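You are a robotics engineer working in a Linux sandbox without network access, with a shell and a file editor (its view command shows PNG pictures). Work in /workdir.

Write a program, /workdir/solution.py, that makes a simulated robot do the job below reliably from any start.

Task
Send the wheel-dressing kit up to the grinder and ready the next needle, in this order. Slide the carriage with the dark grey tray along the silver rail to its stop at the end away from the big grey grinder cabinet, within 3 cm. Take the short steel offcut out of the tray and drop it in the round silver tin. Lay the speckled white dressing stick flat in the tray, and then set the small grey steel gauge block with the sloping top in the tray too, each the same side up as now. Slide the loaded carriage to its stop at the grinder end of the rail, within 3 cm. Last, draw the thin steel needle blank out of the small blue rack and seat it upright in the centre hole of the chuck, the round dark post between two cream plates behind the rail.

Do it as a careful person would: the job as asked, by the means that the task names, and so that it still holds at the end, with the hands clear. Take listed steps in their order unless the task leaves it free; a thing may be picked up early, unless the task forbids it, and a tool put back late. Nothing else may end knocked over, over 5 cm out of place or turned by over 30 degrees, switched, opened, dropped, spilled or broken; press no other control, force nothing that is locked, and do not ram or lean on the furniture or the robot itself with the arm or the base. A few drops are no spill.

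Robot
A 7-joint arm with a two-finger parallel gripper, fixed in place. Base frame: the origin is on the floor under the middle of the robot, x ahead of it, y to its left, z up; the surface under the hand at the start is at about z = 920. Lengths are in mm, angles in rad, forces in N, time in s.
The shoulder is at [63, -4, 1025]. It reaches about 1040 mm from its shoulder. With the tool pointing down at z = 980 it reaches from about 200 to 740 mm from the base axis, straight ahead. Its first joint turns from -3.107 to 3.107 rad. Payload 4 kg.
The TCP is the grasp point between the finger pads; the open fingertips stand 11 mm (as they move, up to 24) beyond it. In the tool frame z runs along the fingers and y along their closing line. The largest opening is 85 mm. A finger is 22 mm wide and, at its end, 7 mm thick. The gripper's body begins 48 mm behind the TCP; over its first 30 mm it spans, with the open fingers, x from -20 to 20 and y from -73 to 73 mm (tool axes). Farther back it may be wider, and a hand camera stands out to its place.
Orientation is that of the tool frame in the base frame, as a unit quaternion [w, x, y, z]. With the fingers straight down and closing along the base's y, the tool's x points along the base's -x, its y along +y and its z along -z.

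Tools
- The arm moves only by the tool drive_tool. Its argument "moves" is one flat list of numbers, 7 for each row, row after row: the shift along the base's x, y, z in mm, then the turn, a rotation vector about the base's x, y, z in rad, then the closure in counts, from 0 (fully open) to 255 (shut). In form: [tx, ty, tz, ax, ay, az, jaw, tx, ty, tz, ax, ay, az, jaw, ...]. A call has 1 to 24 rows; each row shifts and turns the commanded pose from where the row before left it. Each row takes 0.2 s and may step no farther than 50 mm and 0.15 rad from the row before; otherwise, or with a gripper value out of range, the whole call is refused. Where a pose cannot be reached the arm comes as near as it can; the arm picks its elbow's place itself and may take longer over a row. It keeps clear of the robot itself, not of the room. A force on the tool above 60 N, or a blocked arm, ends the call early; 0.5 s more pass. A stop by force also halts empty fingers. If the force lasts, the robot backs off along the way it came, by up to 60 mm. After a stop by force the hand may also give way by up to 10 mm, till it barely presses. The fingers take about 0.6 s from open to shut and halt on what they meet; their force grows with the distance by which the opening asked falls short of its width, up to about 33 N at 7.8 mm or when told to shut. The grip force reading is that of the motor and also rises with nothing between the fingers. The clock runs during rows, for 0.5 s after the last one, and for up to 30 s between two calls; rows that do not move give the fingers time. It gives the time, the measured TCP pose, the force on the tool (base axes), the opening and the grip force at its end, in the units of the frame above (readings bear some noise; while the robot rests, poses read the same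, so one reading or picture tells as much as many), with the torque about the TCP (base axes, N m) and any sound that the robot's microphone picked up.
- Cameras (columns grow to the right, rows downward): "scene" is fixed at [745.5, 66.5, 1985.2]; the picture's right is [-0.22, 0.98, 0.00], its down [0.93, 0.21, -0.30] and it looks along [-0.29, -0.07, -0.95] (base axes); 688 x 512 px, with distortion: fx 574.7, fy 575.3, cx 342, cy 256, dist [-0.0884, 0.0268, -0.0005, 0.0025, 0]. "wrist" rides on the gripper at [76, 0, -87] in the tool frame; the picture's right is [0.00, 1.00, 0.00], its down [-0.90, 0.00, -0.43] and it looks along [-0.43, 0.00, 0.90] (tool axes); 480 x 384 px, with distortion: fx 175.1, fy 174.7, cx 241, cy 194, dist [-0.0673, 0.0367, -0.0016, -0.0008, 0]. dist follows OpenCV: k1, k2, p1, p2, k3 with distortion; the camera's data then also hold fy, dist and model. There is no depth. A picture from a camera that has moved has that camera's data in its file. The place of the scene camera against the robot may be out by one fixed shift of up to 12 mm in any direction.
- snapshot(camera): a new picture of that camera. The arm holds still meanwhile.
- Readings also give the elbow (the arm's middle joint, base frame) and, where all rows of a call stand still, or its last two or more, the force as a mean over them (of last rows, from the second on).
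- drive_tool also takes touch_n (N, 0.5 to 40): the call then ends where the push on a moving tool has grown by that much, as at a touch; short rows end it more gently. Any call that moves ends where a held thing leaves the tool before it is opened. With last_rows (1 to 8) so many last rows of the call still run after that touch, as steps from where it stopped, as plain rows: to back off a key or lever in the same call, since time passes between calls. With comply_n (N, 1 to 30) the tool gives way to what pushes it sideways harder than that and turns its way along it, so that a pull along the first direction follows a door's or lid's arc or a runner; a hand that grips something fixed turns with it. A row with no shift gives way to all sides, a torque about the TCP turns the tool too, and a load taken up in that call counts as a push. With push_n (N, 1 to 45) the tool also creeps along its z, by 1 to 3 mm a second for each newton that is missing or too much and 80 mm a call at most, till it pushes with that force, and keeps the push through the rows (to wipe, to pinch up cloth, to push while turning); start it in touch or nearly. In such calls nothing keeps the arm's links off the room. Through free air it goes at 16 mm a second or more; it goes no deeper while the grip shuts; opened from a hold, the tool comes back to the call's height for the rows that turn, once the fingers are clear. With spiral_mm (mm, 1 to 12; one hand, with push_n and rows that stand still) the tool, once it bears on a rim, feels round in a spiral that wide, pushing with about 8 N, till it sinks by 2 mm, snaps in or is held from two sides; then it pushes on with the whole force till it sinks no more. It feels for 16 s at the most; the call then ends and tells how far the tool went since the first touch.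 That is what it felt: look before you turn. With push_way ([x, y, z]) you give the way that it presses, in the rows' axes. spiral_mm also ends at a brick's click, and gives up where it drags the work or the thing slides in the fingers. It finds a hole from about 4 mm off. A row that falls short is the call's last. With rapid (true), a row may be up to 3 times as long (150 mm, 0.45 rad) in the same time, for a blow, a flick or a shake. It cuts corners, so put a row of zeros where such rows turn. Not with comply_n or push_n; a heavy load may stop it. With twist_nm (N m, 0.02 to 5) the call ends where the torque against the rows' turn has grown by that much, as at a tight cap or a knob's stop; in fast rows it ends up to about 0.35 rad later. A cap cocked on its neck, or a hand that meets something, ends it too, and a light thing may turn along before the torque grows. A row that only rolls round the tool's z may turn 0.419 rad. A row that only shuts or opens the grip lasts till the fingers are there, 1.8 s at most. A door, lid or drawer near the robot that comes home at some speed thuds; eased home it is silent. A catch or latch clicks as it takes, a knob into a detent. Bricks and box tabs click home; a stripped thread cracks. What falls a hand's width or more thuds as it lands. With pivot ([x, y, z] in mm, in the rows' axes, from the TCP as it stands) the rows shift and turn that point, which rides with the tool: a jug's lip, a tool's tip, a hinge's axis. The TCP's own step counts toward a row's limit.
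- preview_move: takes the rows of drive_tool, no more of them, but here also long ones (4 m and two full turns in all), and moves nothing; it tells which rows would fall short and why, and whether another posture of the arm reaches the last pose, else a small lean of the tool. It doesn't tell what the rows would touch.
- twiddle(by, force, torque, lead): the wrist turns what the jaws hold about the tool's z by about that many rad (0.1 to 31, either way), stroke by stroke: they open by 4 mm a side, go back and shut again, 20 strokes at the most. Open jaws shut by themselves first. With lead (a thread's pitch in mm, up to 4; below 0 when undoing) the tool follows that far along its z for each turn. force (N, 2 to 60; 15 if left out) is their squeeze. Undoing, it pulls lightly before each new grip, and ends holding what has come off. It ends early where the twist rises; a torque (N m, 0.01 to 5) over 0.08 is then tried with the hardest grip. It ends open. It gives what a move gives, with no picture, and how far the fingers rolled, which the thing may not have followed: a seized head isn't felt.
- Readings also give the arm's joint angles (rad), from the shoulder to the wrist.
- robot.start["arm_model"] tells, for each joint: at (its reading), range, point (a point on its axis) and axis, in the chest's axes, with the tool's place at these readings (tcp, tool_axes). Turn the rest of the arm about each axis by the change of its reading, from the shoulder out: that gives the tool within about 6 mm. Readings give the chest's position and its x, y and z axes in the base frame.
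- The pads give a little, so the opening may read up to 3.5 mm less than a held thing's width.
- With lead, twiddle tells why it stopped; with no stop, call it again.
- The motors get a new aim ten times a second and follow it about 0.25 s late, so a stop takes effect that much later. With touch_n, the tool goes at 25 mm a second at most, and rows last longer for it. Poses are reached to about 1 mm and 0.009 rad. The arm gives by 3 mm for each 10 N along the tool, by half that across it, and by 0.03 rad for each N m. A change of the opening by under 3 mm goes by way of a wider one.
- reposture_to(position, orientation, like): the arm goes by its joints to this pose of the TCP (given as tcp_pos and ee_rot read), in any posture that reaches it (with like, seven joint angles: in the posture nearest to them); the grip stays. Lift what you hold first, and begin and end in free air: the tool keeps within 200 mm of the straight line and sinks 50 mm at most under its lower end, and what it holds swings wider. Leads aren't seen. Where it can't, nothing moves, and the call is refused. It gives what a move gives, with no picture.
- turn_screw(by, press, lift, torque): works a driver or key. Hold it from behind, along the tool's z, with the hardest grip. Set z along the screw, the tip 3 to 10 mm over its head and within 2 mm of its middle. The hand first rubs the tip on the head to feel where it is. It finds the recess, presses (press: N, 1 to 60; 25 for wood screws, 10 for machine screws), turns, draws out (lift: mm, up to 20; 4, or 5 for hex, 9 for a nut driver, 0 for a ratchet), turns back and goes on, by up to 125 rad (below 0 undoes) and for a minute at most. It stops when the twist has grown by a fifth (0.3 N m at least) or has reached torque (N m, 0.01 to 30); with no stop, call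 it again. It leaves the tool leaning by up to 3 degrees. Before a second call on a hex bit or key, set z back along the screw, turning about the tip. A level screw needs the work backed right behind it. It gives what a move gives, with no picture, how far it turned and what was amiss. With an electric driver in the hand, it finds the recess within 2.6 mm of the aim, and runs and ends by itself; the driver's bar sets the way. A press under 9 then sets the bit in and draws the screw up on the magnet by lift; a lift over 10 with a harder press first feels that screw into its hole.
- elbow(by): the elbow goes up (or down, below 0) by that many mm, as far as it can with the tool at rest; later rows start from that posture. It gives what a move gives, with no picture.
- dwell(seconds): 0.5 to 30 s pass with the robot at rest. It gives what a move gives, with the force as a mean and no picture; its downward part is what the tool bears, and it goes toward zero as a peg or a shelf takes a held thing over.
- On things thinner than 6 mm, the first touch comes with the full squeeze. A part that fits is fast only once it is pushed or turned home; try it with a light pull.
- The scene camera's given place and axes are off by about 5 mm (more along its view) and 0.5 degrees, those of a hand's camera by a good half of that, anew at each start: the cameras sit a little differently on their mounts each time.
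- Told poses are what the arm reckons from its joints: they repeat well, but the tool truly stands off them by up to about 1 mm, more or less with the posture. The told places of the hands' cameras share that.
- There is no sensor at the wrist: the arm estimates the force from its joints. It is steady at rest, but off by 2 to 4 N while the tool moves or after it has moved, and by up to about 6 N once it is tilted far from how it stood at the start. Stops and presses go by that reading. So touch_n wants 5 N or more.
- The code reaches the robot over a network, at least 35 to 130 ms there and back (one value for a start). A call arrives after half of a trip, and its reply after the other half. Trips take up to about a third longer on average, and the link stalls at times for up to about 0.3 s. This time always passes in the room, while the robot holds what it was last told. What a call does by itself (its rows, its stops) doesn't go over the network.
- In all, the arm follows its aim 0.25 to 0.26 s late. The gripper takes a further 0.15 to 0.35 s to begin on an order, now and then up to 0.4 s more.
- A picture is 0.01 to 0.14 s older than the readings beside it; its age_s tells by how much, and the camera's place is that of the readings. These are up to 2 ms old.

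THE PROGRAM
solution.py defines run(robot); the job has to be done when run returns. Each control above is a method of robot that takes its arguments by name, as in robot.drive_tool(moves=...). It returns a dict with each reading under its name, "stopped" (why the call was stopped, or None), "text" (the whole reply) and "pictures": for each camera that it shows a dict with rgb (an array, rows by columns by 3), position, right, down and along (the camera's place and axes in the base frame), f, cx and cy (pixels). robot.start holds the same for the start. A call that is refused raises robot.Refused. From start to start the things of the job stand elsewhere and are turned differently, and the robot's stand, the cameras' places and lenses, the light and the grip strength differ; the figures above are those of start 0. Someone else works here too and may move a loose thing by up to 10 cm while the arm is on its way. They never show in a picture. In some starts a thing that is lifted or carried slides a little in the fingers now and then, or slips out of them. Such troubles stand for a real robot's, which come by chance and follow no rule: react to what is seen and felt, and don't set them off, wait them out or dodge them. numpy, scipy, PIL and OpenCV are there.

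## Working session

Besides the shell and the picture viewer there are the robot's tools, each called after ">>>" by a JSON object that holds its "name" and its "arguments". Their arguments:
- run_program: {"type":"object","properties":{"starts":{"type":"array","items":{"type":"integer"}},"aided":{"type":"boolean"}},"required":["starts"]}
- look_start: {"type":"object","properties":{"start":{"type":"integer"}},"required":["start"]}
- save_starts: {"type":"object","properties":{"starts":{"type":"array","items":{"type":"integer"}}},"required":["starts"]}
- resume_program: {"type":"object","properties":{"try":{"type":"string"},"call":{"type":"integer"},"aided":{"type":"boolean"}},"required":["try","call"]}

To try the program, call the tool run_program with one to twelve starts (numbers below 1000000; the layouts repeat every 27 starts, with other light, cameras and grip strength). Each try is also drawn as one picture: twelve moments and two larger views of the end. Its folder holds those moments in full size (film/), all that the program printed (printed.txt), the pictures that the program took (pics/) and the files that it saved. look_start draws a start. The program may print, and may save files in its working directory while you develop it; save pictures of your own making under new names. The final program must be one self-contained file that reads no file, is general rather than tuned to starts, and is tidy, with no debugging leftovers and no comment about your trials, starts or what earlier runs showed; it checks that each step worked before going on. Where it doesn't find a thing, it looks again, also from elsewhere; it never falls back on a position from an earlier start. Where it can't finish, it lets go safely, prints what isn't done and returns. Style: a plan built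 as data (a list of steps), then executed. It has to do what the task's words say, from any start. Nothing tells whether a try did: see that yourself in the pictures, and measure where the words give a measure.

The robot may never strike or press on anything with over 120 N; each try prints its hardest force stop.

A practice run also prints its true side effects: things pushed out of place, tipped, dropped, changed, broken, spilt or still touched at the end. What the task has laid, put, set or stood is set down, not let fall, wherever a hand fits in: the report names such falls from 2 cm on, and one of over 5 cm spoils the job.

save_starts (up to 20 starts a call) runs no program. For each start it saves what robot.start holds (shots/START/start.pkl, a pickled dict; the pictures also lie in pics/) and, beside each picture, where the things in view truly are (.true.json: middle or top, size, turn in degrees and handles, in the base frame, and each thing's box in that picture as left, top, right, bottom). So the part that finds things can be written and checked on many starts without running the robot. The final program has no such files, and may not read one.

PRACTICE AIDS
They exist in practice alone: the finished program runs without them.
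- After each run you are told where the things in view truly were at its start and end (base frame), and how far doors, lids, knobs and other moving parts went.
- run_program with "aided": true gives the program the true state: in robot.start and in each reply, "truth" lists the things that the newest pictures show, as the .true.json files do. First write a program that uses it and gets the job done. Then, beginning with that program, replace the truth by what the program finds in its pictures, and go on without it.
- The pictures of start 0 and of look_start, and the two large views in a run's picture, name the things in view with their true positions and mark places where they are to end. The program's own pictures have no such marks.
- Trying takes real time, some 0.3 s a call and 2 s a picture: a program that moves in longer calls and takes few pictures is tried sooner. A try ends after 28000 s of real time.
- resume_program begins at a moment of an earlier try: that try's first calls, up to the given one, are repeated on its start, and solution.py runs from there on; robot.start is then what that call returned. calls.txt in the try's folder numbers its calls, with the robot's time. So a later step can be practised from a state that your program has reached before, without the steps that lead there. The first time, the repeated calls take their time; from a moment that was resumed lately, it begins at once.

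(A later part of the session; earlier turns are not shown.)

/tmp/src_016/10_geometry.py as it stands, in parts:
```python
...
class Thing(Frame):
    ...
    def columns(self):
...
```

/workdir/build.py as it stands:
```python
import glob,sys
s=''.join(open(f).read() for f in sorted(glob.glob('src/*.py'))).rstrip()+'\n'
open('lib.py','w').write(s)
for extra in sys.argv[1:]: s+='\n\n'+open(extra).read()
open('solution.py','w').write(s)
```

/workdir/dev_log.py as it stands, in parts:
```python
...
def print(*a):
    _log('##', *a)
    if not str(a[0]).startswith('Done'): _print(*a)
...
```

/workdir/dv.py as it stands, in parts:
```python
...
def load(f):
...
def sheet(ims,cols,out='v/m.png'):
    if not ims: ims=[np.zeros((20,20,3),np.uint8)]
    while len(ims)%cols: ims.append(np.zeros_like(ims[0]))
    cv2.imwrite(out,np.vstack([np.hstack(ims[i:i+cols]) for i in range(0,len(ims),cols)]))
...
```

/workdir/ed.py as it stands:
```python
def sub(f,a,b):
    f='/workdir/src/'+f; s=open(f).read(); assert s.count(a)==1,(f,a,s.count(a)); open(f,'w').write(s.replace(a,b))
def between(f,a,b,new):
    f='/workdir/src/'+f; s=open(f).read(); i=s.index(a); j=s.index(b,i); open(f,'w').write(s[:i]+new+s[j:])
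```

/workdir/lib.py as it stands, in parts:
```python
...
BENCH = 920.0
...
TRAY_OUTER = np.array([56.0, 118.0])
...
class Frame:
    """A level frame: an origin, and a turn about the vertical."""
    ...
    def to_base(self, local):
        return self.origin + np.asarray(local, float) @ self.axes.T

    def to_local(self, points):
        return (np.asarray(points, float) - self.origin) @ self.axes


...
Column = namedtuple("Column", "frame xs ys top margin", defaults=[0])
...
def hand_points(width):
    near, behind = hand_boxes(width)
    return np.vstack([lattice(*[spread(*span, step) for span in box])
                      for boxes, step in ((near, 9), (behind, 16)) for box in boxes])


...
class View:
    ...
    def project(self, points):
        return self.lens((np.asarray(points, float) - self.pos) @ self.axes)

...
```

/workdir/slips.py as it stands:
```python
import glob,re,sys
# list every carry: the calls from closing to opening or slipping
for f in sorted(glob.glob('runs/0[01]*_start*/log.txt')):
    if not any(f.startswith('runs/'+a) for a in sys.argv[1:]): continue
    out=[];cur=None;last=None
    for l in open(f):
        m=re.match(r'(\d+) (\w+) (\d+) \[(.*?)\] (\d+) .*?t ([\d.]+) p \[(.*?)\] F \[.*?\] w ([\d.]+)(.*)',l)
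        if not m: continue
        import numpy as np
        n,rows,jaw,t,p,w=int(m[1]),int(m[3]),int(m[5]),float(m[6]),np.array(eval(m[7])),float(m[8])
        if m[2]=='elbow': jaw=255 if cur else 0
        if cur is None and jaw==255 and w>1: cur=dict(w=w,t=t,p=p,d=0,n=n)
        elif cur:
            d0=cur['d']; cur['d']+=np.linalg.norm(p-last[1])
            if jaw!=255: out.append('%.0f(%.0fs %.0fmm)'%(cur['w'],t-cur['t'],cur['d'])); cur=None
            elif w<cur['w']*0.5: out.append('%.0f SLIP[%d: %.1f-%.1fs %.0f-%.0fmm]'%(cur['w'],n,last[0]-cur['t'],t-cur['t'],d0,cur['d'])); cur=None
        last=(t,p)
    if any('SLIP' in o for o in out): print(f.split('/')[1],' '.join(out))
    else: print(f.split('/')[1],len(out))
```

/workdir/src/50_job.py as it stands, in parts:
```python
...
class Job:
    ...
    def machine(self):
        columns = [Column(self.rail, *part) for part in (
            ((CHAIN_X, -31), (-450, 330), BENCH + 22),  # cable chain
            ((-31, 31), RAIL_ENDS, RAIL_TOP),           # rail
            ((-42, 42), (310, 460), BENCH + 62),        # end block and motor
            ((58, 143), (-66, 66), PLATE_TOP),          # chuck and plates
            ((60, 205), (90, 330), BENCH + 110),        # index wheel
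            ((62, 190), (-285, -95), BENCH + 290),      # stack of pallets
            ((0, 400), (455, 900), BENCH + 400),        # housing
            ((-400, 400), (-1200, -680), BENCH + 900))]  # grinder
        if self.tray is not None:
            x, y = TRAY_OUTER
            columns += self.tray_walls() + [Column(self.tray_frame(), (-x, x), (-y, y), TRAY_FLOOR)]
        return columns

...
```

>>> {"name": "run_program", "arguments": {"starts": [53,54,55,56,57,58,59,60]}}

```text
start 53: the program ran to its end; ended at 311 s after 149 calls; force stops 0; side effects: none; picture: runs/023_start53/film.png
truly, at the start (base frame, mm): shuttle carriage middle [633.0, -100.0, 978.0], slid to 250.0 (shut 0.0, open 600.0); steel offcut middle [630.0, -120.0, 986.0], turned 0.0 degrees; scrap tin middle [410.0, -234.0, 945.0], turned 116.0 degrees; white dressing stick middle [540.0, 386.0, 932.0], turned 70.0 degrees; shuttle tray top [631.0, -100.0, 984.0], turned -90.0 degrees; angle gauge block middle [432.0, 252.0, 932.0], turned 3.0 degrees; needle blank middle [416.0, 56.0, 986.0], turned -90.0 degrees; index chuck bore top [735.0, 167.0, 1000.0], turned -90.0 degrees; blue needle rack middle [450.0, 58.0, 942.0], turned 0.0 degrees; needle pallet middle [761.0, -22.0, 1196.0], turned -90.0 degrees; needle pallet middle [760.0, -21.0, 1176.0], turned -90.0 degrees; needle pallet middle [761.0, -23.0, 1155.0], turned -89.0 degrees; needle pallet middle [760.0, -22.0, 1135.0], turned -90.0 degrees; needle pallet middle [761.0, -21.0, 1114.0], turned -91.0 degrees; needle pallet middle [760.0, -23.0, 1094.0], turned -90.0 degrees; needle pallet middle [761.0, -22.0, 1073.0], turned -90.0 degrees
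truly, at the end (base frame, mm): shuttle carriage middle [633.0, -350.0, 978.0], slid to -0.0 (shut 0.0, open 600.0); steel offcut middle [413.0, -235.0, 927.0], turned -88.0 degrees; scrap tin middle [410.0, -234.0, 945.0], turned 116.0 degrees; white dressing stick middle [614.0, -326.0, 996.0], turned 91.0 degrees; shuttle tray top [631.0, -350.0, 984.0], turned -90.0 degrees; angle gauge block middle [639.0, -433.0, 996.0], turned -90.0 degrees; needle blank middle [735.0, 167.0, 1059.0], turned -86.0 degrees; index chuck bore top [735.0, 167.0, 1000.0], turned -90.0 degrees; blue needle rack middle [450.0, 58.0, 942.0], turned 0.0 degrees; index chuck middle [735.0, 167.0, 1006.0], turned to 0.0 degrees (shut 0.0, open 240.0); needle pallet middle [760.0, -21.0, 1176.0], turned -90.0 degrees; needle pallet middle [760.0, -22.0, 1135.0], turned -90.0 degrees; needle pallet middle [761.0, -23.0, 1155.0], turned -89.0 degrees; needle pallet middle [761.0, -22.0, 1196.0], turned -90.0 degrees; needle pallet middle [761.0, -21.0, 1114.0], turned -91.0 degrees; needle pallet middle [760.0, -23.0, 1094.0], turned -90.0 degrees
truly, parts that move: shuttle carriage slides from 0 (shut) to 600 (open) mm: 250 at the start, -0 to 600 on the way, -0 at the end; index chuck turns from 0 (shut) to 240 (open) degrees: 0 at the start, 0 to 0 on the way, 0 at the end; white index wheel turns from 0 (shut) to 240 (open) degrees: 0 at the start, 0 to 0 on the way, 0 at the end; speed switch turns from 0 (shut) to 90 (open) degrees: 0 at the start, 0 to 0 on the way, 0 at the end; mode switch turns from 0 (shut) to 90 (open) degrees: 0 at the start, 0 to 0 on the way, 0 at the end; start button slides from 0 (shut) to 4 (open) mm: -0 at the start, -0 to -0 on the way, -0 at the end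; coolant switch turns from 0 (shut) to 90 (open) degrees: 0 at the start, 0 to 0 on the way, 0 at the end; stop button slides from 0 (shut) to 4 (open) mm: -0 at the start, -0 to -0 on the way, -0 at the end

start 54: the program ran to its end; ended at 303 s after 130 calls; force stops 0; side effects: none; picture: runs/023_start54/film.png
truly, at the start (base frame, mm): shuttle carriage middle [633.0, -150.0, 978.0], slid to 250.0 (shut 0.0, open 600.0); steel offcut middle [630.0, -170.0, 986.0], turned 0.0 degrees; scrap tin middle [359.0, -264.0, 945.0], turned -109.0 degrees; white dressing stick middle [429.0, 349.0, 932.0], turned -175.0 degrees; shuttle tray top [631.0, -150.0, 984.0], turned -90.0 degrees; angle gauge block middle [420.0, 100.0, 932.0], turned -128.0 degrees; needle blank middle [416.0, 6.0, 986.0], turned -90.0 degrees; index chuck bore top [735.0, 117.0, 1000.0], turned -90.0 degrees; blue needle rack middle [450.0, 8.0, 942.0], turned 0.0 degrees; needle pallet middle [760.0, -71.0, 1176.0], turned -91.0 degrees; needle pallet middle [761.0, -72.0, 1196.0], turned -90.0 degrees; needle pallet middle [761.0, -73.0, 1155.0], turned -90.0 degrees; needle pallet middle [760.0, -72.0, 1135.0], turned -90.0 degrees; needle pallet middle [761.0, -71.0, 1114.0], turned -91.0 degrees; needle pallet middle [760.0, -73.0, 1094.0], turned -90.0 degrees; needle pallet middle [761.0, -72.0, 1073.0], turned -90.0 degrees
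truly, at the end (base frame, mm): shuttle carriage middle [633.0, -400.0, 978.0], slid to -0.0 (shut 0.0, open 600.0); steel offcut middle [364.0, -265.0, 927.0], turned -90.0 degrees; scrap tin middle [359.0, -264.0, 945.0], turned -109.0 degrees; white dressing stick middle [639.0, -366.0, 996.0], turned 89.0 degrees; shuttle tray top [631.0, -400.0, 984.0], turned -90.0 degrees; angle gauge block middle [641.0, -479.0, 996.0], turned 90.0 degrees; needle blank middle [735.0, 116.0, 1059.0], turned -82.0 degrees; index chuck bore top [735.0, 117.0, 1000.0], turned -90.0 degrees; blue needle rack middle [450.0, 8.0, 942.0], turned 0.0 degrees; index chuck middle [735.0, 117.0, 1006.0], turned to 0.0 degrees (shut 0.0, open 240.0); needle pallet middle [760.0, -71.0, 1176.0], turned -91.0 degrees; needle pallet middle [760.0, -72.0, 1135.0], turned -90.0 degrees; needle pallet middle [761.0, -73.0, 1155.0], turned -90.0 degrees; needle pallet middle [761.0, -72.0, 1196.0], turned -90.0 degrees; needle pallet middle [761.0, -71.0, 1114.0], turned -91.0 degrees; needle pallet middle [760.0, -73.0, 1094.0], turned -90.0 degrees
truly, parts that move: shuttle carriage slides from 0 (shut) to 600 (open) mm: 250 at the start, -0 to 600 on the way, -0 at the end; index chuck turns from 0 (shut) to 240 (open) degrees: 0 at the start, 0 to 0 on the way, 0 at the end; white index wheel turns from 0 (shut) to 240 (open) degrees: 0 at the start, 0 to 0 on the way, 0 at the end; speed switch turns from 0 (shut) to 90 (open) degrees: 0 at the start, 0 to 0 on the way, 0 at the end; mode switch turns from 0 (shut) to 90 (open) degrees: 0 at the start, 0 to 0 on the way, 0 at the end; start button slides from 0 (shut) to 4 (open) mm: -0 at the start, -0 to -0 on the way, -0 at the end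; coolant switch turns from 0 (shut) to 90 (open) degrees: 0 at the start, 0 to 0 on the way, 0 at the end; lamp switch turns from 0 (shut) to 90 (open) degrees: 90 at the start, 90 to 90 on the way, 90 at the end

start 55: the program ran to its end; ended at 293 s after 136 calls; force stops 0; side effects: none; picture: runs/023_start55/film.png
truly, at the start (base frame, mm): shuttle carriage middle [533.0, -150.0, 978.0], slid to 250.0 (shut 0.0, open 600.0); steel offcut middle [530.0, -170.0, 986.0], turned 0.0 degrees; scrap tin middle [324.0, -78.0, 945.0], turned 114.0 degrees; white dressing stick middle [293.0, 183.0, 932.0], turned 98.0 degrees; shuttle tray top [531.0, -150.0, 984.0], turned -90.0 degrees; angle gauge block middle [457.0, 426.0, 932.0], turned 3.0 degrees; needle blank middle [349.0, 48.0, 986.0], turned -90.0 degrees; index chuck bore top [635.0, 117.0, 1000.0], turned -90.0 degrees; blue needle rack middle [383.0, 50.0, 942.0], turned 0.0 degrees; index chuck middle [635.0, 117.0, 1006.0], turned to 0.0 degrees (shut 0.0, open 240.0); needle pallet middle [660.0, -71.0, 1176.0], turned -91.0 degrees; needle pallet middle [661.0, -72.0, 1196.0], turned -90.0 degrees; needle pallet middle [661.0, -73.0, 1155.0], turned -90.0 degrees; needle pallet middle [660.0, -72.0, 1135.0], turned -90.0 degrees; needle pallet middle [661.0, -71.0, 1114.0], turned -91.0 degrees; needle pallet middle [660.0, -73.0, 1094.0], turned -90.0 degrees
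truly, at the end (base frame, mm): shuttle carriage middle [533.0, -400.0, 978.0], slid to -0.0 (shut 0.0, open 600.0); steel offcut middle [326.0, -78.0, 927.0], turned -89.0 degrees; scrap tin middle [324.0, -78.0, 945.0], turned 114.0 degrees; white dressing stick middle [509.0, -377.0, 996.0], turned 90.0 degrees; shuttle tray top [531.0, -400.0, 984.0], turned -90.0 degrees; angle gauge block middle [553.0, -467.0, 996.0], turned 0.0 degrees; needle blank middle [633.0, 117.0, 1059.0], turned -90.0 degrees; index chuck bore top [635.0, 117.0, 1000.0], turned -90.0 degrees; blue needle rack middle [384.0, 50.0, 942.0], turned 0.0 degrees; index chuck middle [635.0, 117.0, 1006.0], turned to 0.0 degrees (shut 0.0, open 240.0); needle pallet middle [660.0, -71.0, 1176.0], turned -91.0 degrees; needle pallet middle [660.0, -72.0, 1135.0], turned -90.0 degrees; needle pallet middle [661.0, -73.0, 1155.0], turned -90.0 degrees; needle pallet middle [661.0, -72.0, 1196.0], turned -90.0 degrees; needle pallet middle [661.0, -71.0, 1114.0], turned -91.0 degrees; white index wheel middle [604.0, 318.0, 975.0], turned to 0.0 degrees (shut 0.0, open 240.0)
truly, parts that move: shuttle carriage slides from 0 (shut) to 600 (open) mm: 250 at the start, -0 to 600 on the way, -0 at the end; index chuck turns from 0 (shut) to 240 (open) degrees: 0 at the start, 0 to 0 on the way, 0 at the end; speed switch turns from 0 (shut) to 90 (open) degrees: 0 at the start, 0 to 0 on the way, 0 at the end; white index wheel turns from 0 (shut) to 240 (open) degrees: 0 at the start, 0 to 0 on the way, 0 at the end; mode switch turns from 0 (shut) to 90 (open) degrees: 0 at the start, 0 to 0 on the way, 0 at the end; start button slides from 0 (shut) to 4 (open) mm: -0 at the start, -0 to -0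 on the way, -0 at the end; coolant switch turns from 0 (shut) to 90 (open) degrees: 0 at the start, 0 to 0 on the way, 0 at the end

start 56: the program ran to its end; ended at 286 s after 131 calls; force stops 0; side effects: none; picture: runs/023_start56/film.png
truly, at the start (base frame, mm): shuttle carriage middle [583.0, -100.0, 978.0], slid to 250.0 (shut 0.0, open 600.0); steel offcut middle [580.0, -120.0, 986.0], turned 0.0 degrees; scrap tin middle [451.0, -137.0, 945.0], turned 16.0 degrees; white dressing stick middle [444.0, 212.0, 932.0], turned -108.0 degrees; shuttle tray top [581.0, -100.0, 984.0], turned -90.0 degrees; angle gauge block middle [428.0, 393.0, 932.0], turned -85.0 degrees; needle blank middle [366.0, 62.0, 986.0], turned -90.0 degrees; index chuck bore top [685.0, 167.0, 1000.0], turned -90.0 degrees; blue needle rack middle [400.0, 64.0, 942.0], turned 0.0 degrees; white index wheel middle [654.0, 368.0, 975.0], turned to 0.0 degrees (shut 0.0, open 240.0); banded card pack middle [402.0, 645.0, 957.0], turned -90.0 degrees; card holder middle [400.0, 645.0, 950.0], turned -90.0 degrees; index chuck middle [685.0, 167.0, 1006.0], turned to 0.0 degrees (shut 0.0, open 240.0)
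truly, at the end (base frame, mm): shuttle carriage middle [583.0, -350.0, 978.0], slid to -0.0 (shut 0.0, open 600.0); steel offcut middle [452.0, -137.0, 927.0], turned -90.0 degrees; scrap tin middle [451.0, -137.0, 945.0], turned 16.0 degrees; white dressing stick middle [561.0, -328.0, 996.0], turned -90.0 degrees; shuttle tray top [581.0, -350.0, 984.0], turned -90.0 degrees; angle gauge block middle [591.0, -429.0, 996.0], turned -90.0 degrees; needle blank middle [686.0, 166.0, 1059.0], turned -87.0 degrees; index chuck bore top [685.0, 167.0, 1000.0], turned -90.0 degrees; blue needle rack middle [400.0, 65.0, 942.0], turned -1.0 degrees; index chuck middle [685.0, 167.0, 1006.0], turned to 0.0 degrees (shut 0.0, open 240.0); needle pallet middle [710.0, -21.0, 1176.0], turned -91.0 degrees; needle pallet middle [710.0, -22.0, 1135.0], turned -90.0 degrees; needle pallet middle [711.0, -23.0, 1155.0], turned -90.0 degrees; needle pallet middle [711.0, -22.0, 1196.0], turned -90.0 degrees; needle pallet middle [711.0, -21.0, 1114.0], turned -91.0 degrees; white index wheel middle [654.0, 368.0, 975.0], turned to 0.0 degrees (shut 0.0, open 240.0)
truly, parts that move: shuttle carriage slides from 0 (shut) to 600 (open) mm: 250 at the start, -0 to 600 on the way, -0 at the end; white index wheel turns from 0 (shut) to 240 (open) degrees: 0 at the start, 0 to 0 on the way, 0 at the end; index chuck turns from 0 (shut) to 240 (open) degrees: 0 at the start, 0 to 0 on the way, 0 at the end; speed switch turns from 0 (shut) to 90 (open) degrees: 0 at the start, 0 to 0 on the way, 0 at the end; mode switch turns from 0 (shut) to 90 (open) degrees: 0 at the start, 0 to 0 on the way, 0 at the end

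start 57: the program ran to its end; ended at 385 s after 186 calls; force stops 0; side effects: none; picture: runs/023_start57/film.png
truly, at the start (base frame, mm): shuttle carriage middle [583.0, -100.0, 978.0], slid to 250.0 (shut 0.0, open 600.0); steel offcut middle [580.0, -120.0, 986.0], turned 0.0 degrees; scrap tin middle [320.0, -244.0, 945.0], turned 57.0 degrees; white dressing stick middle [372.0, 202.0, 932.0], turned 155.0 degrees; shuttle tray top [581.0, -100.0, 984.0], turned -90.0 degrees; angle gauge block middle [356.0, 412.0, 932.0], turned -156.0 degrees; needle blank middle [366.0, 59.0, 986.0], turned -90.0 degrees; index chuck bore top [685.0, 167.0, 1000.0], turned -90.0 degrees; speed switch middle [165.0, -373.0, 1100.0], turned to 0.0 degrees (shut 0.0, open 90.0); mode switch middle [165.0, -373.0, 1000.0], turned to 0.0 degrees (shut 0.0, open 90.0); blue needle rack middle [400.0, 61.0, 942.0], turned 0.0 degrees; coolant switch middle [66.0, -336.0, 1100.0], turned to 0.0 degrees (shut 0.0, open 90.0); needle pallet middle [710.0, -21.0, 1176.0], turned -91.0 degrees; needle pallet middle [711.0, -22.0, 1196.0], turned -90.0 degrees; needle pallet middle [711.0, -23.0, 1155.0], turned -90.0 degrees; needle pallet middle [710.0, -22.0, 1135.0], turned -90.0 degrees
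truly, at the end (base frame, mm): shuttle carriage middle [583.0, -350.0, 978.0], slid to -0.0 (shut 0.0, open 600.0); steel offcut middle [324.0, -243.0, 926.0], turned -91.0 degrees; scrap tin middle [320.0, -244.0, 945.0], turned 57.0 degrees; white dressing stick middle [561.0, -328.0, 996.0], turned 90.0 degrees; shuttle tray top [581.0, -350.0, 984.0], turned -90.0 degrees; angle gauge block middle [590.0, -436.0, 996.0], turned 90.0 degrees; needle blank middle [686.0, 167.0, 1059.0], turned -86.0 degrees; index chuck bore top [685.0, 167.0, 1000.0], turned -90.0 degrees; blue needle rack middle [400.0, 61.0, 942.0], turned 0.0 degrees; index chuck middle [685.0, 167.0, 1006.0], turned to 0.0 degrees (shut 0.0, open 240.0); needle pallet middle [710.0, -21.0, 1176.0], turned -91.0 degrees; needle pallet middle [710.0, -22.0, 1135.0], turned -90.0 degrees; needle pallet middle [711.0, -23.0, 1155.0], turned -90.0 degrees; needle pallet middle [711.0, -22.0, 1196.0], turned -90.0 degrees; needle pallet middle [711.0, -21.0, 1114.0], turned -91.0 degrees; needle pallet middle [710.0, -23.0, 1094.0], turned -90.0 degrees
truly, parts that move: shuttle carriage slides from 0 (shut) to 600 (open) mm: 250 at the start, -0 to 600 on the way, -0 at the end; speed switch turns from 0 (shut) to 90 (open) degrees: 0 at the start, 0 to 0 on the way, 0 at the end; mode switch turns from 0 (shut) to 90 (open) degrees: 0 at the start, 0 to 0 on the way, 0 at the end; coolant switch turns from 0 (shut) to 90 (open) degrees: 0 at the start, 0 to 0 on the way, 0 at the end; start button slides from 0 (shut) to 4 (open) mm: -0 at the start, -0 to -0 on the way, -0 at the end; index chuck turns from 0 (shut) to 240 (open) degrees: 0 at the start, 0 to 0 on the way, 0 at the end; white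 index wheel turns from 0 (shut) to 240 (open) degrees: 0 at the start, 0 to 0 on the way, 0 at the end; lamp switch turns from 0 (shut) to 90 (open) degrees: 90 at the start, 90 to 90 on the way, 90 at the end
drop the offcut in the tin: the offcut slipped out of the fingers
set the gauge block in the tray: the gauge block slipped out of the fingers
set the gauge block in the tray: the gauge block slipped out of the fingers

start 58: the program ran to its end; ended at 294 s after 141 calls; force stops 0; side effects: none; picture: runs/023_start58/film.png
truly, at the start (base frame, mm): shuttle carriage middle [583.0, -100.0, 978.0], slid to 250.0 (shut 0.0, open 600.0); steel offcut middle [580.0, -120.0, 986.0], turned 0.0 degrees; scrap tin middle [426.0, -40.0, 945.0], turned 10.0 degrees; white dressing stick middle [307.0, 295.0, 932.0], turned -92.0 degrees; shuttle tray top [581.0, -100.0, 984.0], turned -90.0 degrees; angle gauge block middle [477.0, 345.0, 932.0], turned -85.0 degrees; needle blank middle [366.0, 52.0, 986.0], turned -90.0 degrees; index chuck bore top [685.0, 167.0, 1000.0], turned -90.0 degrees; blue needle rack middle [400.0, 54.0, 942.0], turned 0.0 degrees; needle pallet middle [710.0, -21.0, 1176.0], turned -91.0 degrees; needle pallet middle [711.0, -22.0, 1196.0], turned -90.0 degrees; needle pallet middle [711.0, -23.0, 1155.0], turned -90.0 degrees; needle pallet middle [710.0, -22.0, 1135.0], turned -90.0 degrees; needle pallet middle [711.0, -21.0, 1114.0], turned -91.0 degrees; needle pallet middle [710.0, -23.0, 1094.0], turned -90.0 degrees; needle pallet middle [711.0, -22.0, 1073.0], turned -90.0 degrees
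truly, at the end (base frame, mm): shuttle carriage middle [583.0, -350.0, 978.0], slid to -0.0 (shut 0.0, open 600.0); steel offcut middle [428.0, -39.0, 927.0], turned -90.0 degrees; scrap tin middle [426.0, -40.0, 945.0], turned 10.0 degrees; white dressing stick middle [561.0, -326.0, 996.0], turned -90.0 degrees; shuttle tray top [581.0, -350.0, 984.0], turned -90.0 degrees; angle gauge block middle [590.0, -429.0, 996.0], turned -90.0 degrees; needle blank middle [684.0, 168.0, 1059.0], turned -86.0 degrees; index chuck bore top [685.0, 167.0, 1000.0], turned -90.0 degrees; blue needle rack middle [401.0, 54.0, 942.0], turned 0.0 degrees; index chuck middle [685.0, 167.0, 1006.0], turned to 0.0 degrees (shut 0.0, open 240.0); needle pallet middle [710.0, -21.0, 1176.0], turned -91.0 degrees; needle pallet middle [710.0, -22.0, 1135.0], turned -90.0 degrees; needle pallet middle [711.0, -23.0, 1155.0], turned -90.0 degrees; needle pallet middle [711.0, -22.0, 1196.0], turned -90.0 degrees; needle pallet middle [711.0, -21.0, 1114.0], turned -91.0 degrees; needle pallet middle [710.0, -23.0, 1094.0], turned -90.0 degrees
truly, parts that move: shuttle carriage slides from 0 (shut) to 600 (open) mm: 250 at the start, -0 to 600 on the way, -0 at the end; index chuck turns from 0 (shut) to 240 (open) degrees: 0 at the start, 0 to 0 on the way, 0 at the end; white index wheel turns from 0 (shut) to 240 (open) degrees: 0 at the start, 0 to 0 on the way, 0 at the end; speed switch turns from 0 (shut) to 90 (open) degrees: 0 at the start, 0 to 0 on the way, 0 at the end; mode switch turns from 0 (shut) to 90 (open) degrees: 0 at the start, 0 to 0 on the way, 0 at the end; start button slides from 0 (shut) to 4 (open) mm: -0 at the start, -0 to -0 on the way, -0 at the end

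start 59: the program ran to its end; ended at 353 s after 168 calls; force stops 0; side effects: none; picture: runs/023_start59/film.png
truly, at the start (base frame, mm): shuttle carriage middle [583.0, -100.0, 978.0], slid to 250.0 (shut 0.0, open 600.0); steel offcut middle [580.0, -120.0, 986.0], turned 0.0 degrees; scrap tin middle [400.0, -89.0, 945.0], turned -78.0 degrees; white dressing stick middle [496.0, 375.0, 932.0], turned 99.0 degrees; shuttle tray top [581.0, -100.0, 984.0], turned -90.0 degrees; angle gauge block middle [363.0, 308.0, 932.0], turned -178.0 degrees; needle blank middle [406.0, 98.0, 986.0], turned -90.0 degrees; index chuck bore top [685.0, 167.0, 1000.0], turned -90.0 degrees; start button middle [163.0, -378.0, 1220.0], slid to -0.0 (shut 0.0, open 4.0); stop button middle [88.0, -350.0, 1220.0], slid to -0.0 (shut 0.0, open 4.0); blue needle rack middle [440.0, 100.0, 942.0], turned 0.0 degrees; mode switch middle [165.0, -373.0, 1000.0], turned to 0.0 degrees (shut 0.0, open 90.0); coolant switch middle [66.0, -336.0, 1100.0], turned to 0.0 degrees (shut 0.0, open 90.0); needle pallet middle [710.0, -21.0, 1176.0], turned -91.0 degrees; needle pallet middle [711.0, -22.0, 1196.0], turned -90.0 degrees; needle pallet middle [711.0, -23.0, 1155.0], turned -90.0 degrees
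truly, at the end (base frame, mm): shuttle carriage middle [583.0, -350.0, 978.0], slid to -0.0 (shut 0.0, open 600.0); steel offcut middle [403.0, -88.0, 927.0], turned -91.0 degrees; scrap tin middle [400.0, -89.0, 945.0], turned -78.0 degrees; white dressing stick middle [560.0, -326.0, 996.0], turned 90.0 degrees; shuttle tray top [581.0, -350.0, 984.0], turned -90.0 degrees; angle gauge block middle [589.0, -427.0, 996.0], turned 90.0 degrees; needle blank middle [683.0, 167.0, 1059.0], turned -91.0 degrees; index chuck bore top [685.0, 167.0, 1000.0], turned -90.0 degrees; blue needle rack middle [440.0, 100.0, 942.0], turned -1.0 degrees; index chuck middle [685.0, 167.0, 1006.0], turned to 0.0 degrees (shut 0.0, open 240.0); needle pallet middle [710.0, -21.0, 1176.0], turned -91.0 degrees; needle pallet middle [710.0, -22.0, 1135.0], turned -90.0 degrees; needle pallet middle [711.0, -23.0, 1155.0], turned -90.0 degrees; needle pallet middle [711.0, -22.0, 1196.0], turned -90.0 degrees; needle pallet middle [711.0, -21.0, 1114.0], turned -91.0 degrees; white index wheel middle [654.0, 368.0, 975.0], turned to 0.0 degrees (shut 0.0, open 240.0)
truly, parts that move: shuttle carriage slides from 0 (shut) to 600 (open) mm: 250 at the start, -0 to 600 on the way, -0 at the end; start button slides from 0 (shut) to 4 (open) mm: -0 at the start, -0 to -0 on the way, -0 at the end; stop button slides from 0 (shut) to 4 (open) mm: -0 at the start, -0 to -0 on the way, -0 at the end; mode switch turns from 0 (shut) to 90 (open) degrees: 0 at the start, 0 to 0 on the way, 0 at the end; coolant switch turns from 0 (shut) to 90 (open) degrees: 0 at the start, 0 to 0 on the way, 0 at the end; speed switch turns from 0 (shut) to 90 (open) degrees: 0 at the start, 0 to 0 on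 the way, 0 at the end; index chuck turns from 0 (shut) to 240 (open) degrees: 0 at the start, 0 to 0 on the way, 0 at the end; white index wheel turns from 0 (shut) to 240 (open) degrees: 0 at the start, 0 to 0 on the way, 0 at the end
lay the dressing stick in the tray: the dressing stick slipped out of the fingers
set the gauge block in the tray: the gauge block slipped out of the fingers

start 60: the program ran to its end; ended at 300 s after 140 calls; force stops 0; side effects: none; picture: runs/023_start60/film.png
truly, at the start (base frame, mm): shuttle carriage middle [583.0, -150.0, 978.0], slid to 250.0 (shut 0.0, open 600.0); steel offcut middle [580.0, -170.0, 986.0], turned 0.0 degrees; scrap tin middle [351.0, -3.0, 945.0], turned 104.0 degrees; white dressing stick middle [346.0, 313.0, 932.0], turned -160.0 degrees; shuttle tray top [581.0, -150.0, 984.0], turned -90.0 degrees; angle gauge block middle [469.0, 544.0, 932.0], turned 119.0 degrees; needle blank middle [366.0, 109.0, 986.0], turned -90.0 degrees; index chuck bore top [685.0, 117.0, 1000.0], turned -90.0 degrees; start button middle [163.0, -428.0, 1220.0], slid to -0.0 (shut 0.0, open 4.0); speed switch middle [165.0, -423.0, 1100.0], turned to 0.0 degrees (shut 0.0, open 90.0); mode switch middle [165.0, -423.0, 1000.0], turned to 0.0 degrees (shut 0.0, open 90.0); lamp switch middle [-37.0, -347.0, 1100.0], turned to 90.0 degrees (shut 0.0, open 90.0); shuttle button middle [-62.0, -343.0, 1220.0], slid to -0.0 (shut 0.0, open 4.0); measure button middle [-137.0, -315.0, 1220.0], slid to -0.0 (shut 0.0, open 4.0)
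truly, at the end (base frame, mm): shuttle carriage middle [583.0, -400.0, 978.0], slid to -0.0 (shut 0.0, open 600.0); steel offcut middle [353.0, -2.0, 927.0], turned -91.0 degrees; scrap tin middle [351.0, -3.0, 945.0], turned 104.0 degrees; white dressing stick middle [562.0, -375.0, 996.0], turned 90.0 degrees; shuttle tray top [581.0, -400.0, 984.0], turned -90.0 degrees; angle gauge block middle [592.0, -477.0, 996.0], turned 90.0 degrees; needle blank middle [687.0, 116.0, 1059.0], turned -100.0 degrees; index chuck bore top [685.0, 117.0, 1000.0], turned -90.0 degrees; blue needle rack middle [401.0, 111.0, 942.0], turned 0.0 degrees; index chuck middle [685.0, 117.0, 1006.0], turned to 0.0 degrees (shut 0.0, open 240.0); needle pallet middle [710.0, -71.0, 1176.0], turned -91.0 degrees; needle pallet middle [710.0, -72.0, 1135.0], turned -90.0 degrees; needle pallet middle [711.0, -73.0, 1155.0], turned -90.0 degrees; needle pallet middle [711.0, -72.0, 1196.0], turned -90.0 degrees; needle pallet middle [711.0, -71.0, 1114.0], turned -91.0 degrees; needle pallet middle [710.0, -73.0, 1094.0], turned -90.0 degrees
truly, parts that move: shuttle carriage slides from 0 (shut) to 600 (open) mm: 250 at the start, -0 to 600 on the way, -0 at the end; start button slides from 0 (shut) to 4 (open) mm: -0 at the start, -0 to -0 on the way, -0 at the end; speed switch turns from 0 (shut) to 90 (open) degrees: 0 at the start, 0 to 0 on the way, 0 at the end; mode switch turns from 0 (shut) to 90 (open) degrees: 0 at the start, 0 to 0 on the way, 0 at the end; lamp switch turns from 0 (shut) to 90 (open) degrees: 90 at the start, 90 to 90 on the way, 90 at the end; shuttle button slides from 0 (shut) to 4 (open) mm: -0 at the start, -0 to -0 on the way, -0 at the end; measure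 button slides from 0 (shut) to 4 (open) mm: -0 at the start, -0 to -0 on the way, -0 at the end; index chuck turns from 0 (shut) to 240 (open) degrees: 0 at the start, 0 to 0 on the way, 0 at the end
```

```bash
cd /workdir && cat dev_drop.py; cat dev_needle.py; python3 slips.py 023; grep -h "^cpu" runs/023*/log.txt | cut -c1-60; python3 build.py dev_log.py dev_drop.py
```

```text
PLAN = [PLAN[0], PLAN[6], PLAN[7]]
ATTEMPTS = 4
_drive = Arm.drive; _once = []
def _drive2(s, steps, **k):
    if s.held and not _once and np.linalg.norm(np.sum(steps, 0)[:2]) > 60:
        _once.append(1); rng = np.random.default_rng(int(abs(s.robot.start['tcp_pos'][1]) * 10) + int(s.robot.start['pictures']['wrist']['f'] * 100))
        n = rng.integers(len(steps) - 2); steps = steps[:n + 5]
        s.reading = s.robot.drive_tool(moves=[float(v) for i, st in enumerate(steps[:24]) for v in (*st, 255 if i < n else 225)])
        _print('DROP at', s.pos); s.shut()
    return _drive(s, steps, **k)
Arm.drive = _drive2
PLAN = [PLAN[0], PLAN[6], PLAN[7]]
cpu 40.108742516999996 wall 293.73665046691895 rail (array([
cpu 37.89329623 wall 281.83036708831787 rail (array([735.43,
cpu 39.278659436 wall 281.43570613861084 rail (array([634.36
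cpu 36.171909194 wall 276.57521057128906 rail (array([685.84
cpu 60.95168351 wall 368.6472759246826 rail (array([685.89, 
cpu 36.050526529 wall 280.42231369018555 rail (array([685.84
cpu 64.654869742 wall 358.3684959411621 rail (array([685.08,
cpu 37.29974669 wall 292.01770782470703 rail (array([686.33,
```

View /workdir/runs/023_start57/film.png

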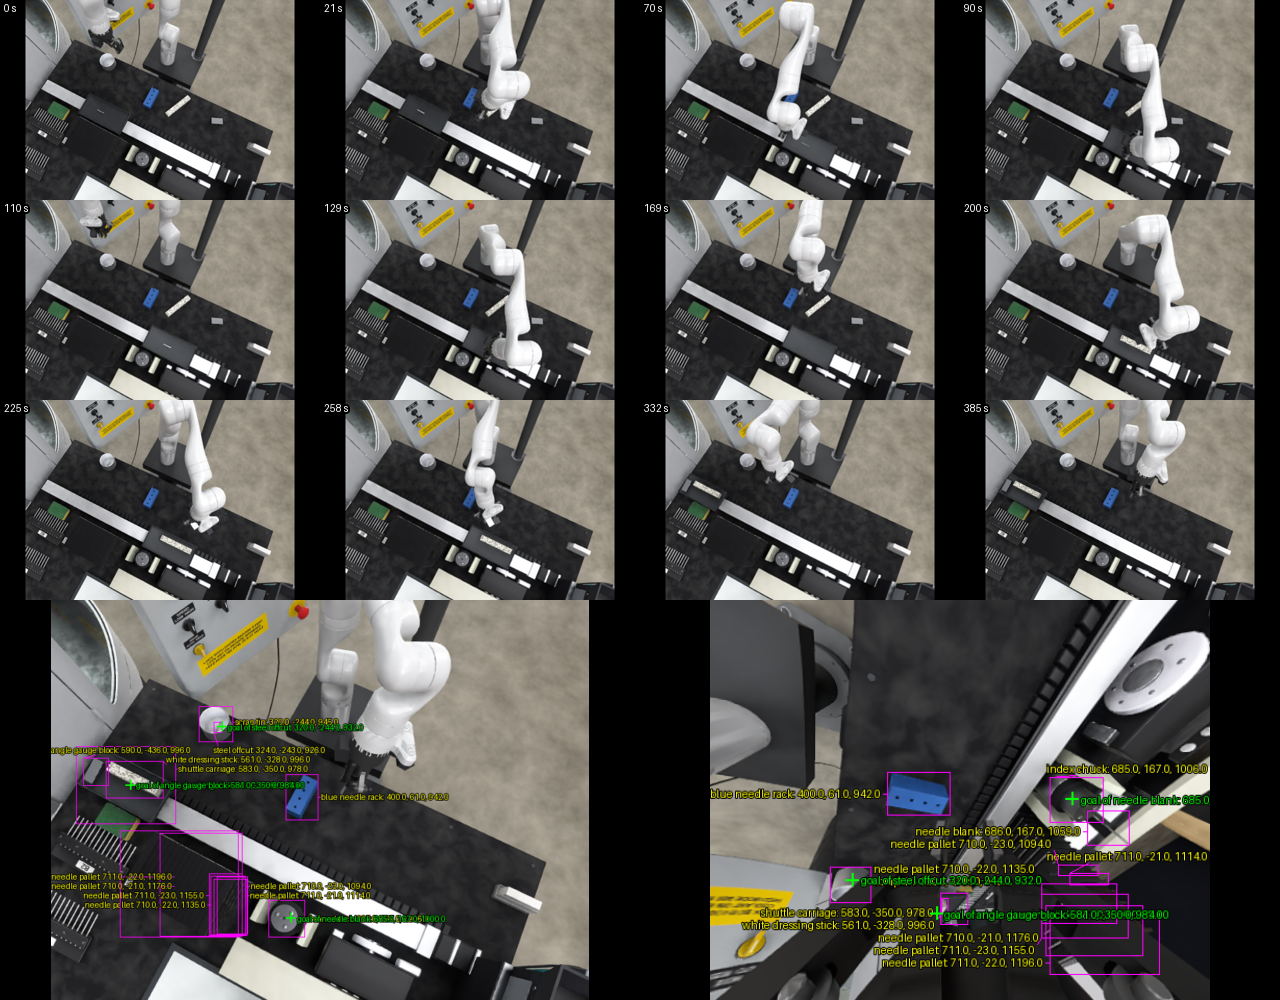

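```bash
cd /workdir && cat > t16.py <<'E'
from dv import *
import glob,json
ims=[]
fs=sorted(glob.glob('runs/023_start57/v*.pkl'))
for f in fs:
    d=load(f)
    if d['rail'] is None: continue
    if d['cam']=='scene' or d['pos'][1]<-150:
        v=d['view']; P=Frame(d['rail'].to_base([-420,-540,0]),d['rail'].yaw-0.36)
        im=cv2.cvtColor((255*(v.rgb/255)**0.7).astype(np.uint8),cv2.COLOR_RGB2BGR)
        for x in (0,50,100,150):
            for z in (900,1000,1100,1200,1300):
                p=P.to_base([x,-20,z])
                if (p-v.pos)@v.axes[:,2]>30: cv2.circle(im,tuple(int(a) for a in v.project(p)),2,(0,0,255),-1)
        print(f,d['pos'],P.to_local(d['pos']+hand_points(d['width'])@d['rot'].T)[:,1].min())
        ims.append(cv2.resize(im,(600,460)))
sheet(ims[:4],2)
for s in range(27):
    T={t['name']:t for f in glob.glob('shots/%d/pics/*.true.json'%s) for t in (lambda j:j if isinstance(j,list) else j.get('things') or j['truth'])(json.load(open(f)))}
    if 'scrap tin' in T: print((np.array(T['scrap tin']['centre'])-T['index chuck bore'].get('centre',T['index chuck bore'].get('top'))+[100,0,0])[:2],end=' ')
E
python3 t16.py
```

```text
runs/023_start57/v006.pkl [ 462.8 -205.4 1165.4] 227.77801721088508
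runs/023_start57/v014.pkl [ 540.9 -257.1 1104.8] 180.37164938983867
runs/023_start57/v026.pkl [ 256.  -275.  1104.9] 42.09699612184055
runs/023_start57/v043.pkl [ 254.5 -272.6 1105.2] 46.229346866236895
runs/023_start57/v045.pkl [ 257.  -275.2 1085.8] 43.706586844170275
runs/023_start57/v047.pkl [ 214.1 -269.2 1084.4] 36.48834816415093
runs/023_start57/v049.pkl [ 280.8 -248.3 1084.6] 77.14169351848396
runs/023_start57/v051.pkl [ 274.7 -309.1 1085.2] 17.893925537786913
runs/023_start57/v068.pkl [ 320.4 -244.  1028.7] 109.54290675392087
runs/023_start57/v073.pkl [ 249.5 -245.3 1084.7] 79.84661294183044
runs/023_start57/v105.pkl [ 421.3  296.  1012.3] 659.2083337094627
runs/023_start57/v117.pkl [ 469.9  162.7 1012. ] 543.5480357768739
runs/023_start57/v147.pkl [ 540.2 -194.5 1105.4] 201.86541105801933
runs/023_start57/v149.pkl [ 498.  -389.6 1104.9] 52.63843681992597
[-276. -381.] [-211. -195.] [-134. -304.] [-265. -411.] [-159. -207.] [-185. -256.] [-234. -120.] [-140. -134.] [-272.  -89.] [-270. -340.] [-270. -137.] [-172. -375.] [-235. -183.] [-171. -179.] [-171. -319.] [-134. -419.] [-243. -313.] [-107. -300.] [-187. -482.] [-237. -148.] [ -98. -178.] [-116. -467.] [-165. -475.] [ -97. -151.] [-133. -346.] [-105. -345.] [-225. -401.] 
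```

View /workdir/v/m.png

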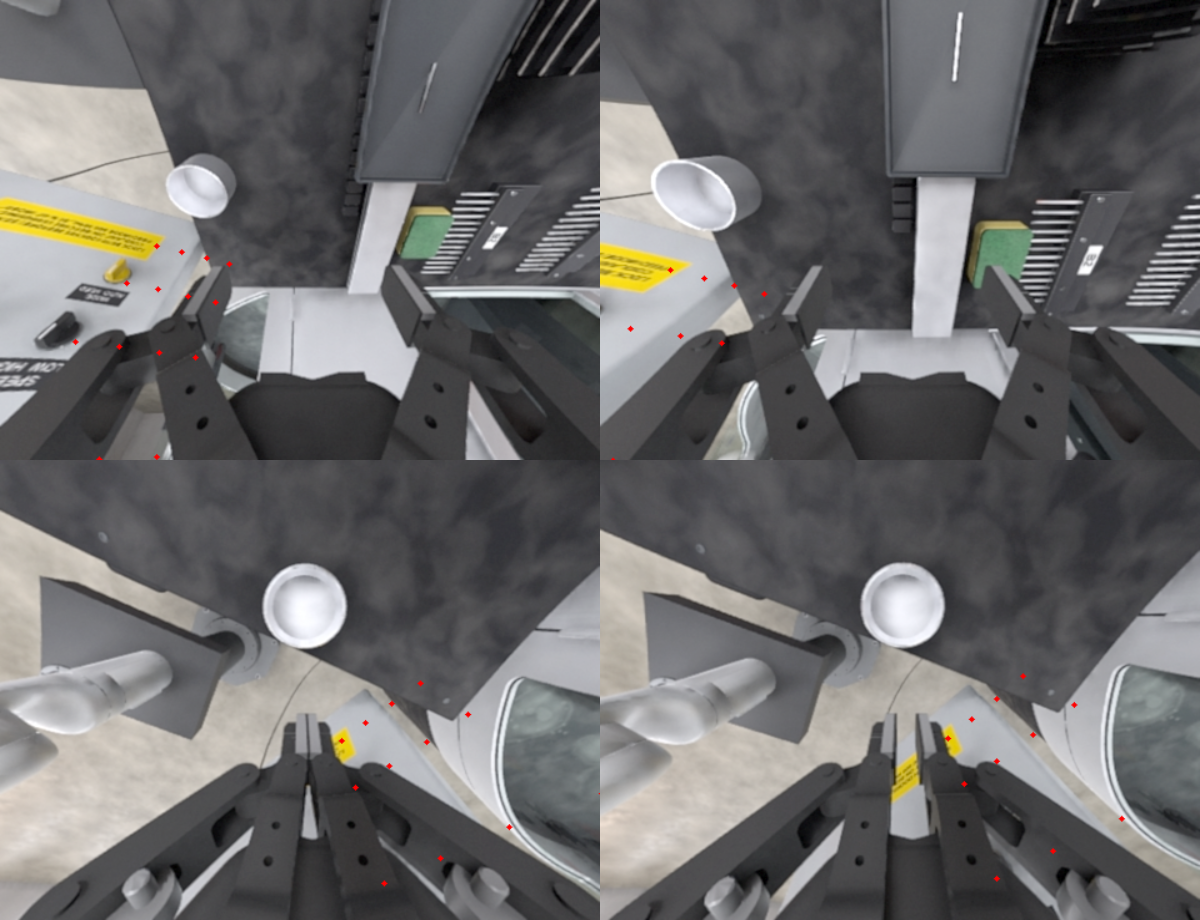

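```bash
cd /workdir && cat > e1.py <<'E'
from ed import *
sub('50_job.py','''        if self.tray is not None:
            x, y = TRAY_OUTER
''','''        control_panel = Frame(self.rail.to_base([-420, -540, 0]), self.rail.yaw - 0.36)
        columns.append(Column(control_panel, (-400, 85), (-200, 25), BENCH + 400))
        if self.tray is not None:
            x, y = TRAY_OUTER
''')
E
python3 e1.py; python3 build.py dev_log.py dev_drop.py
```

```text
(no output)
```

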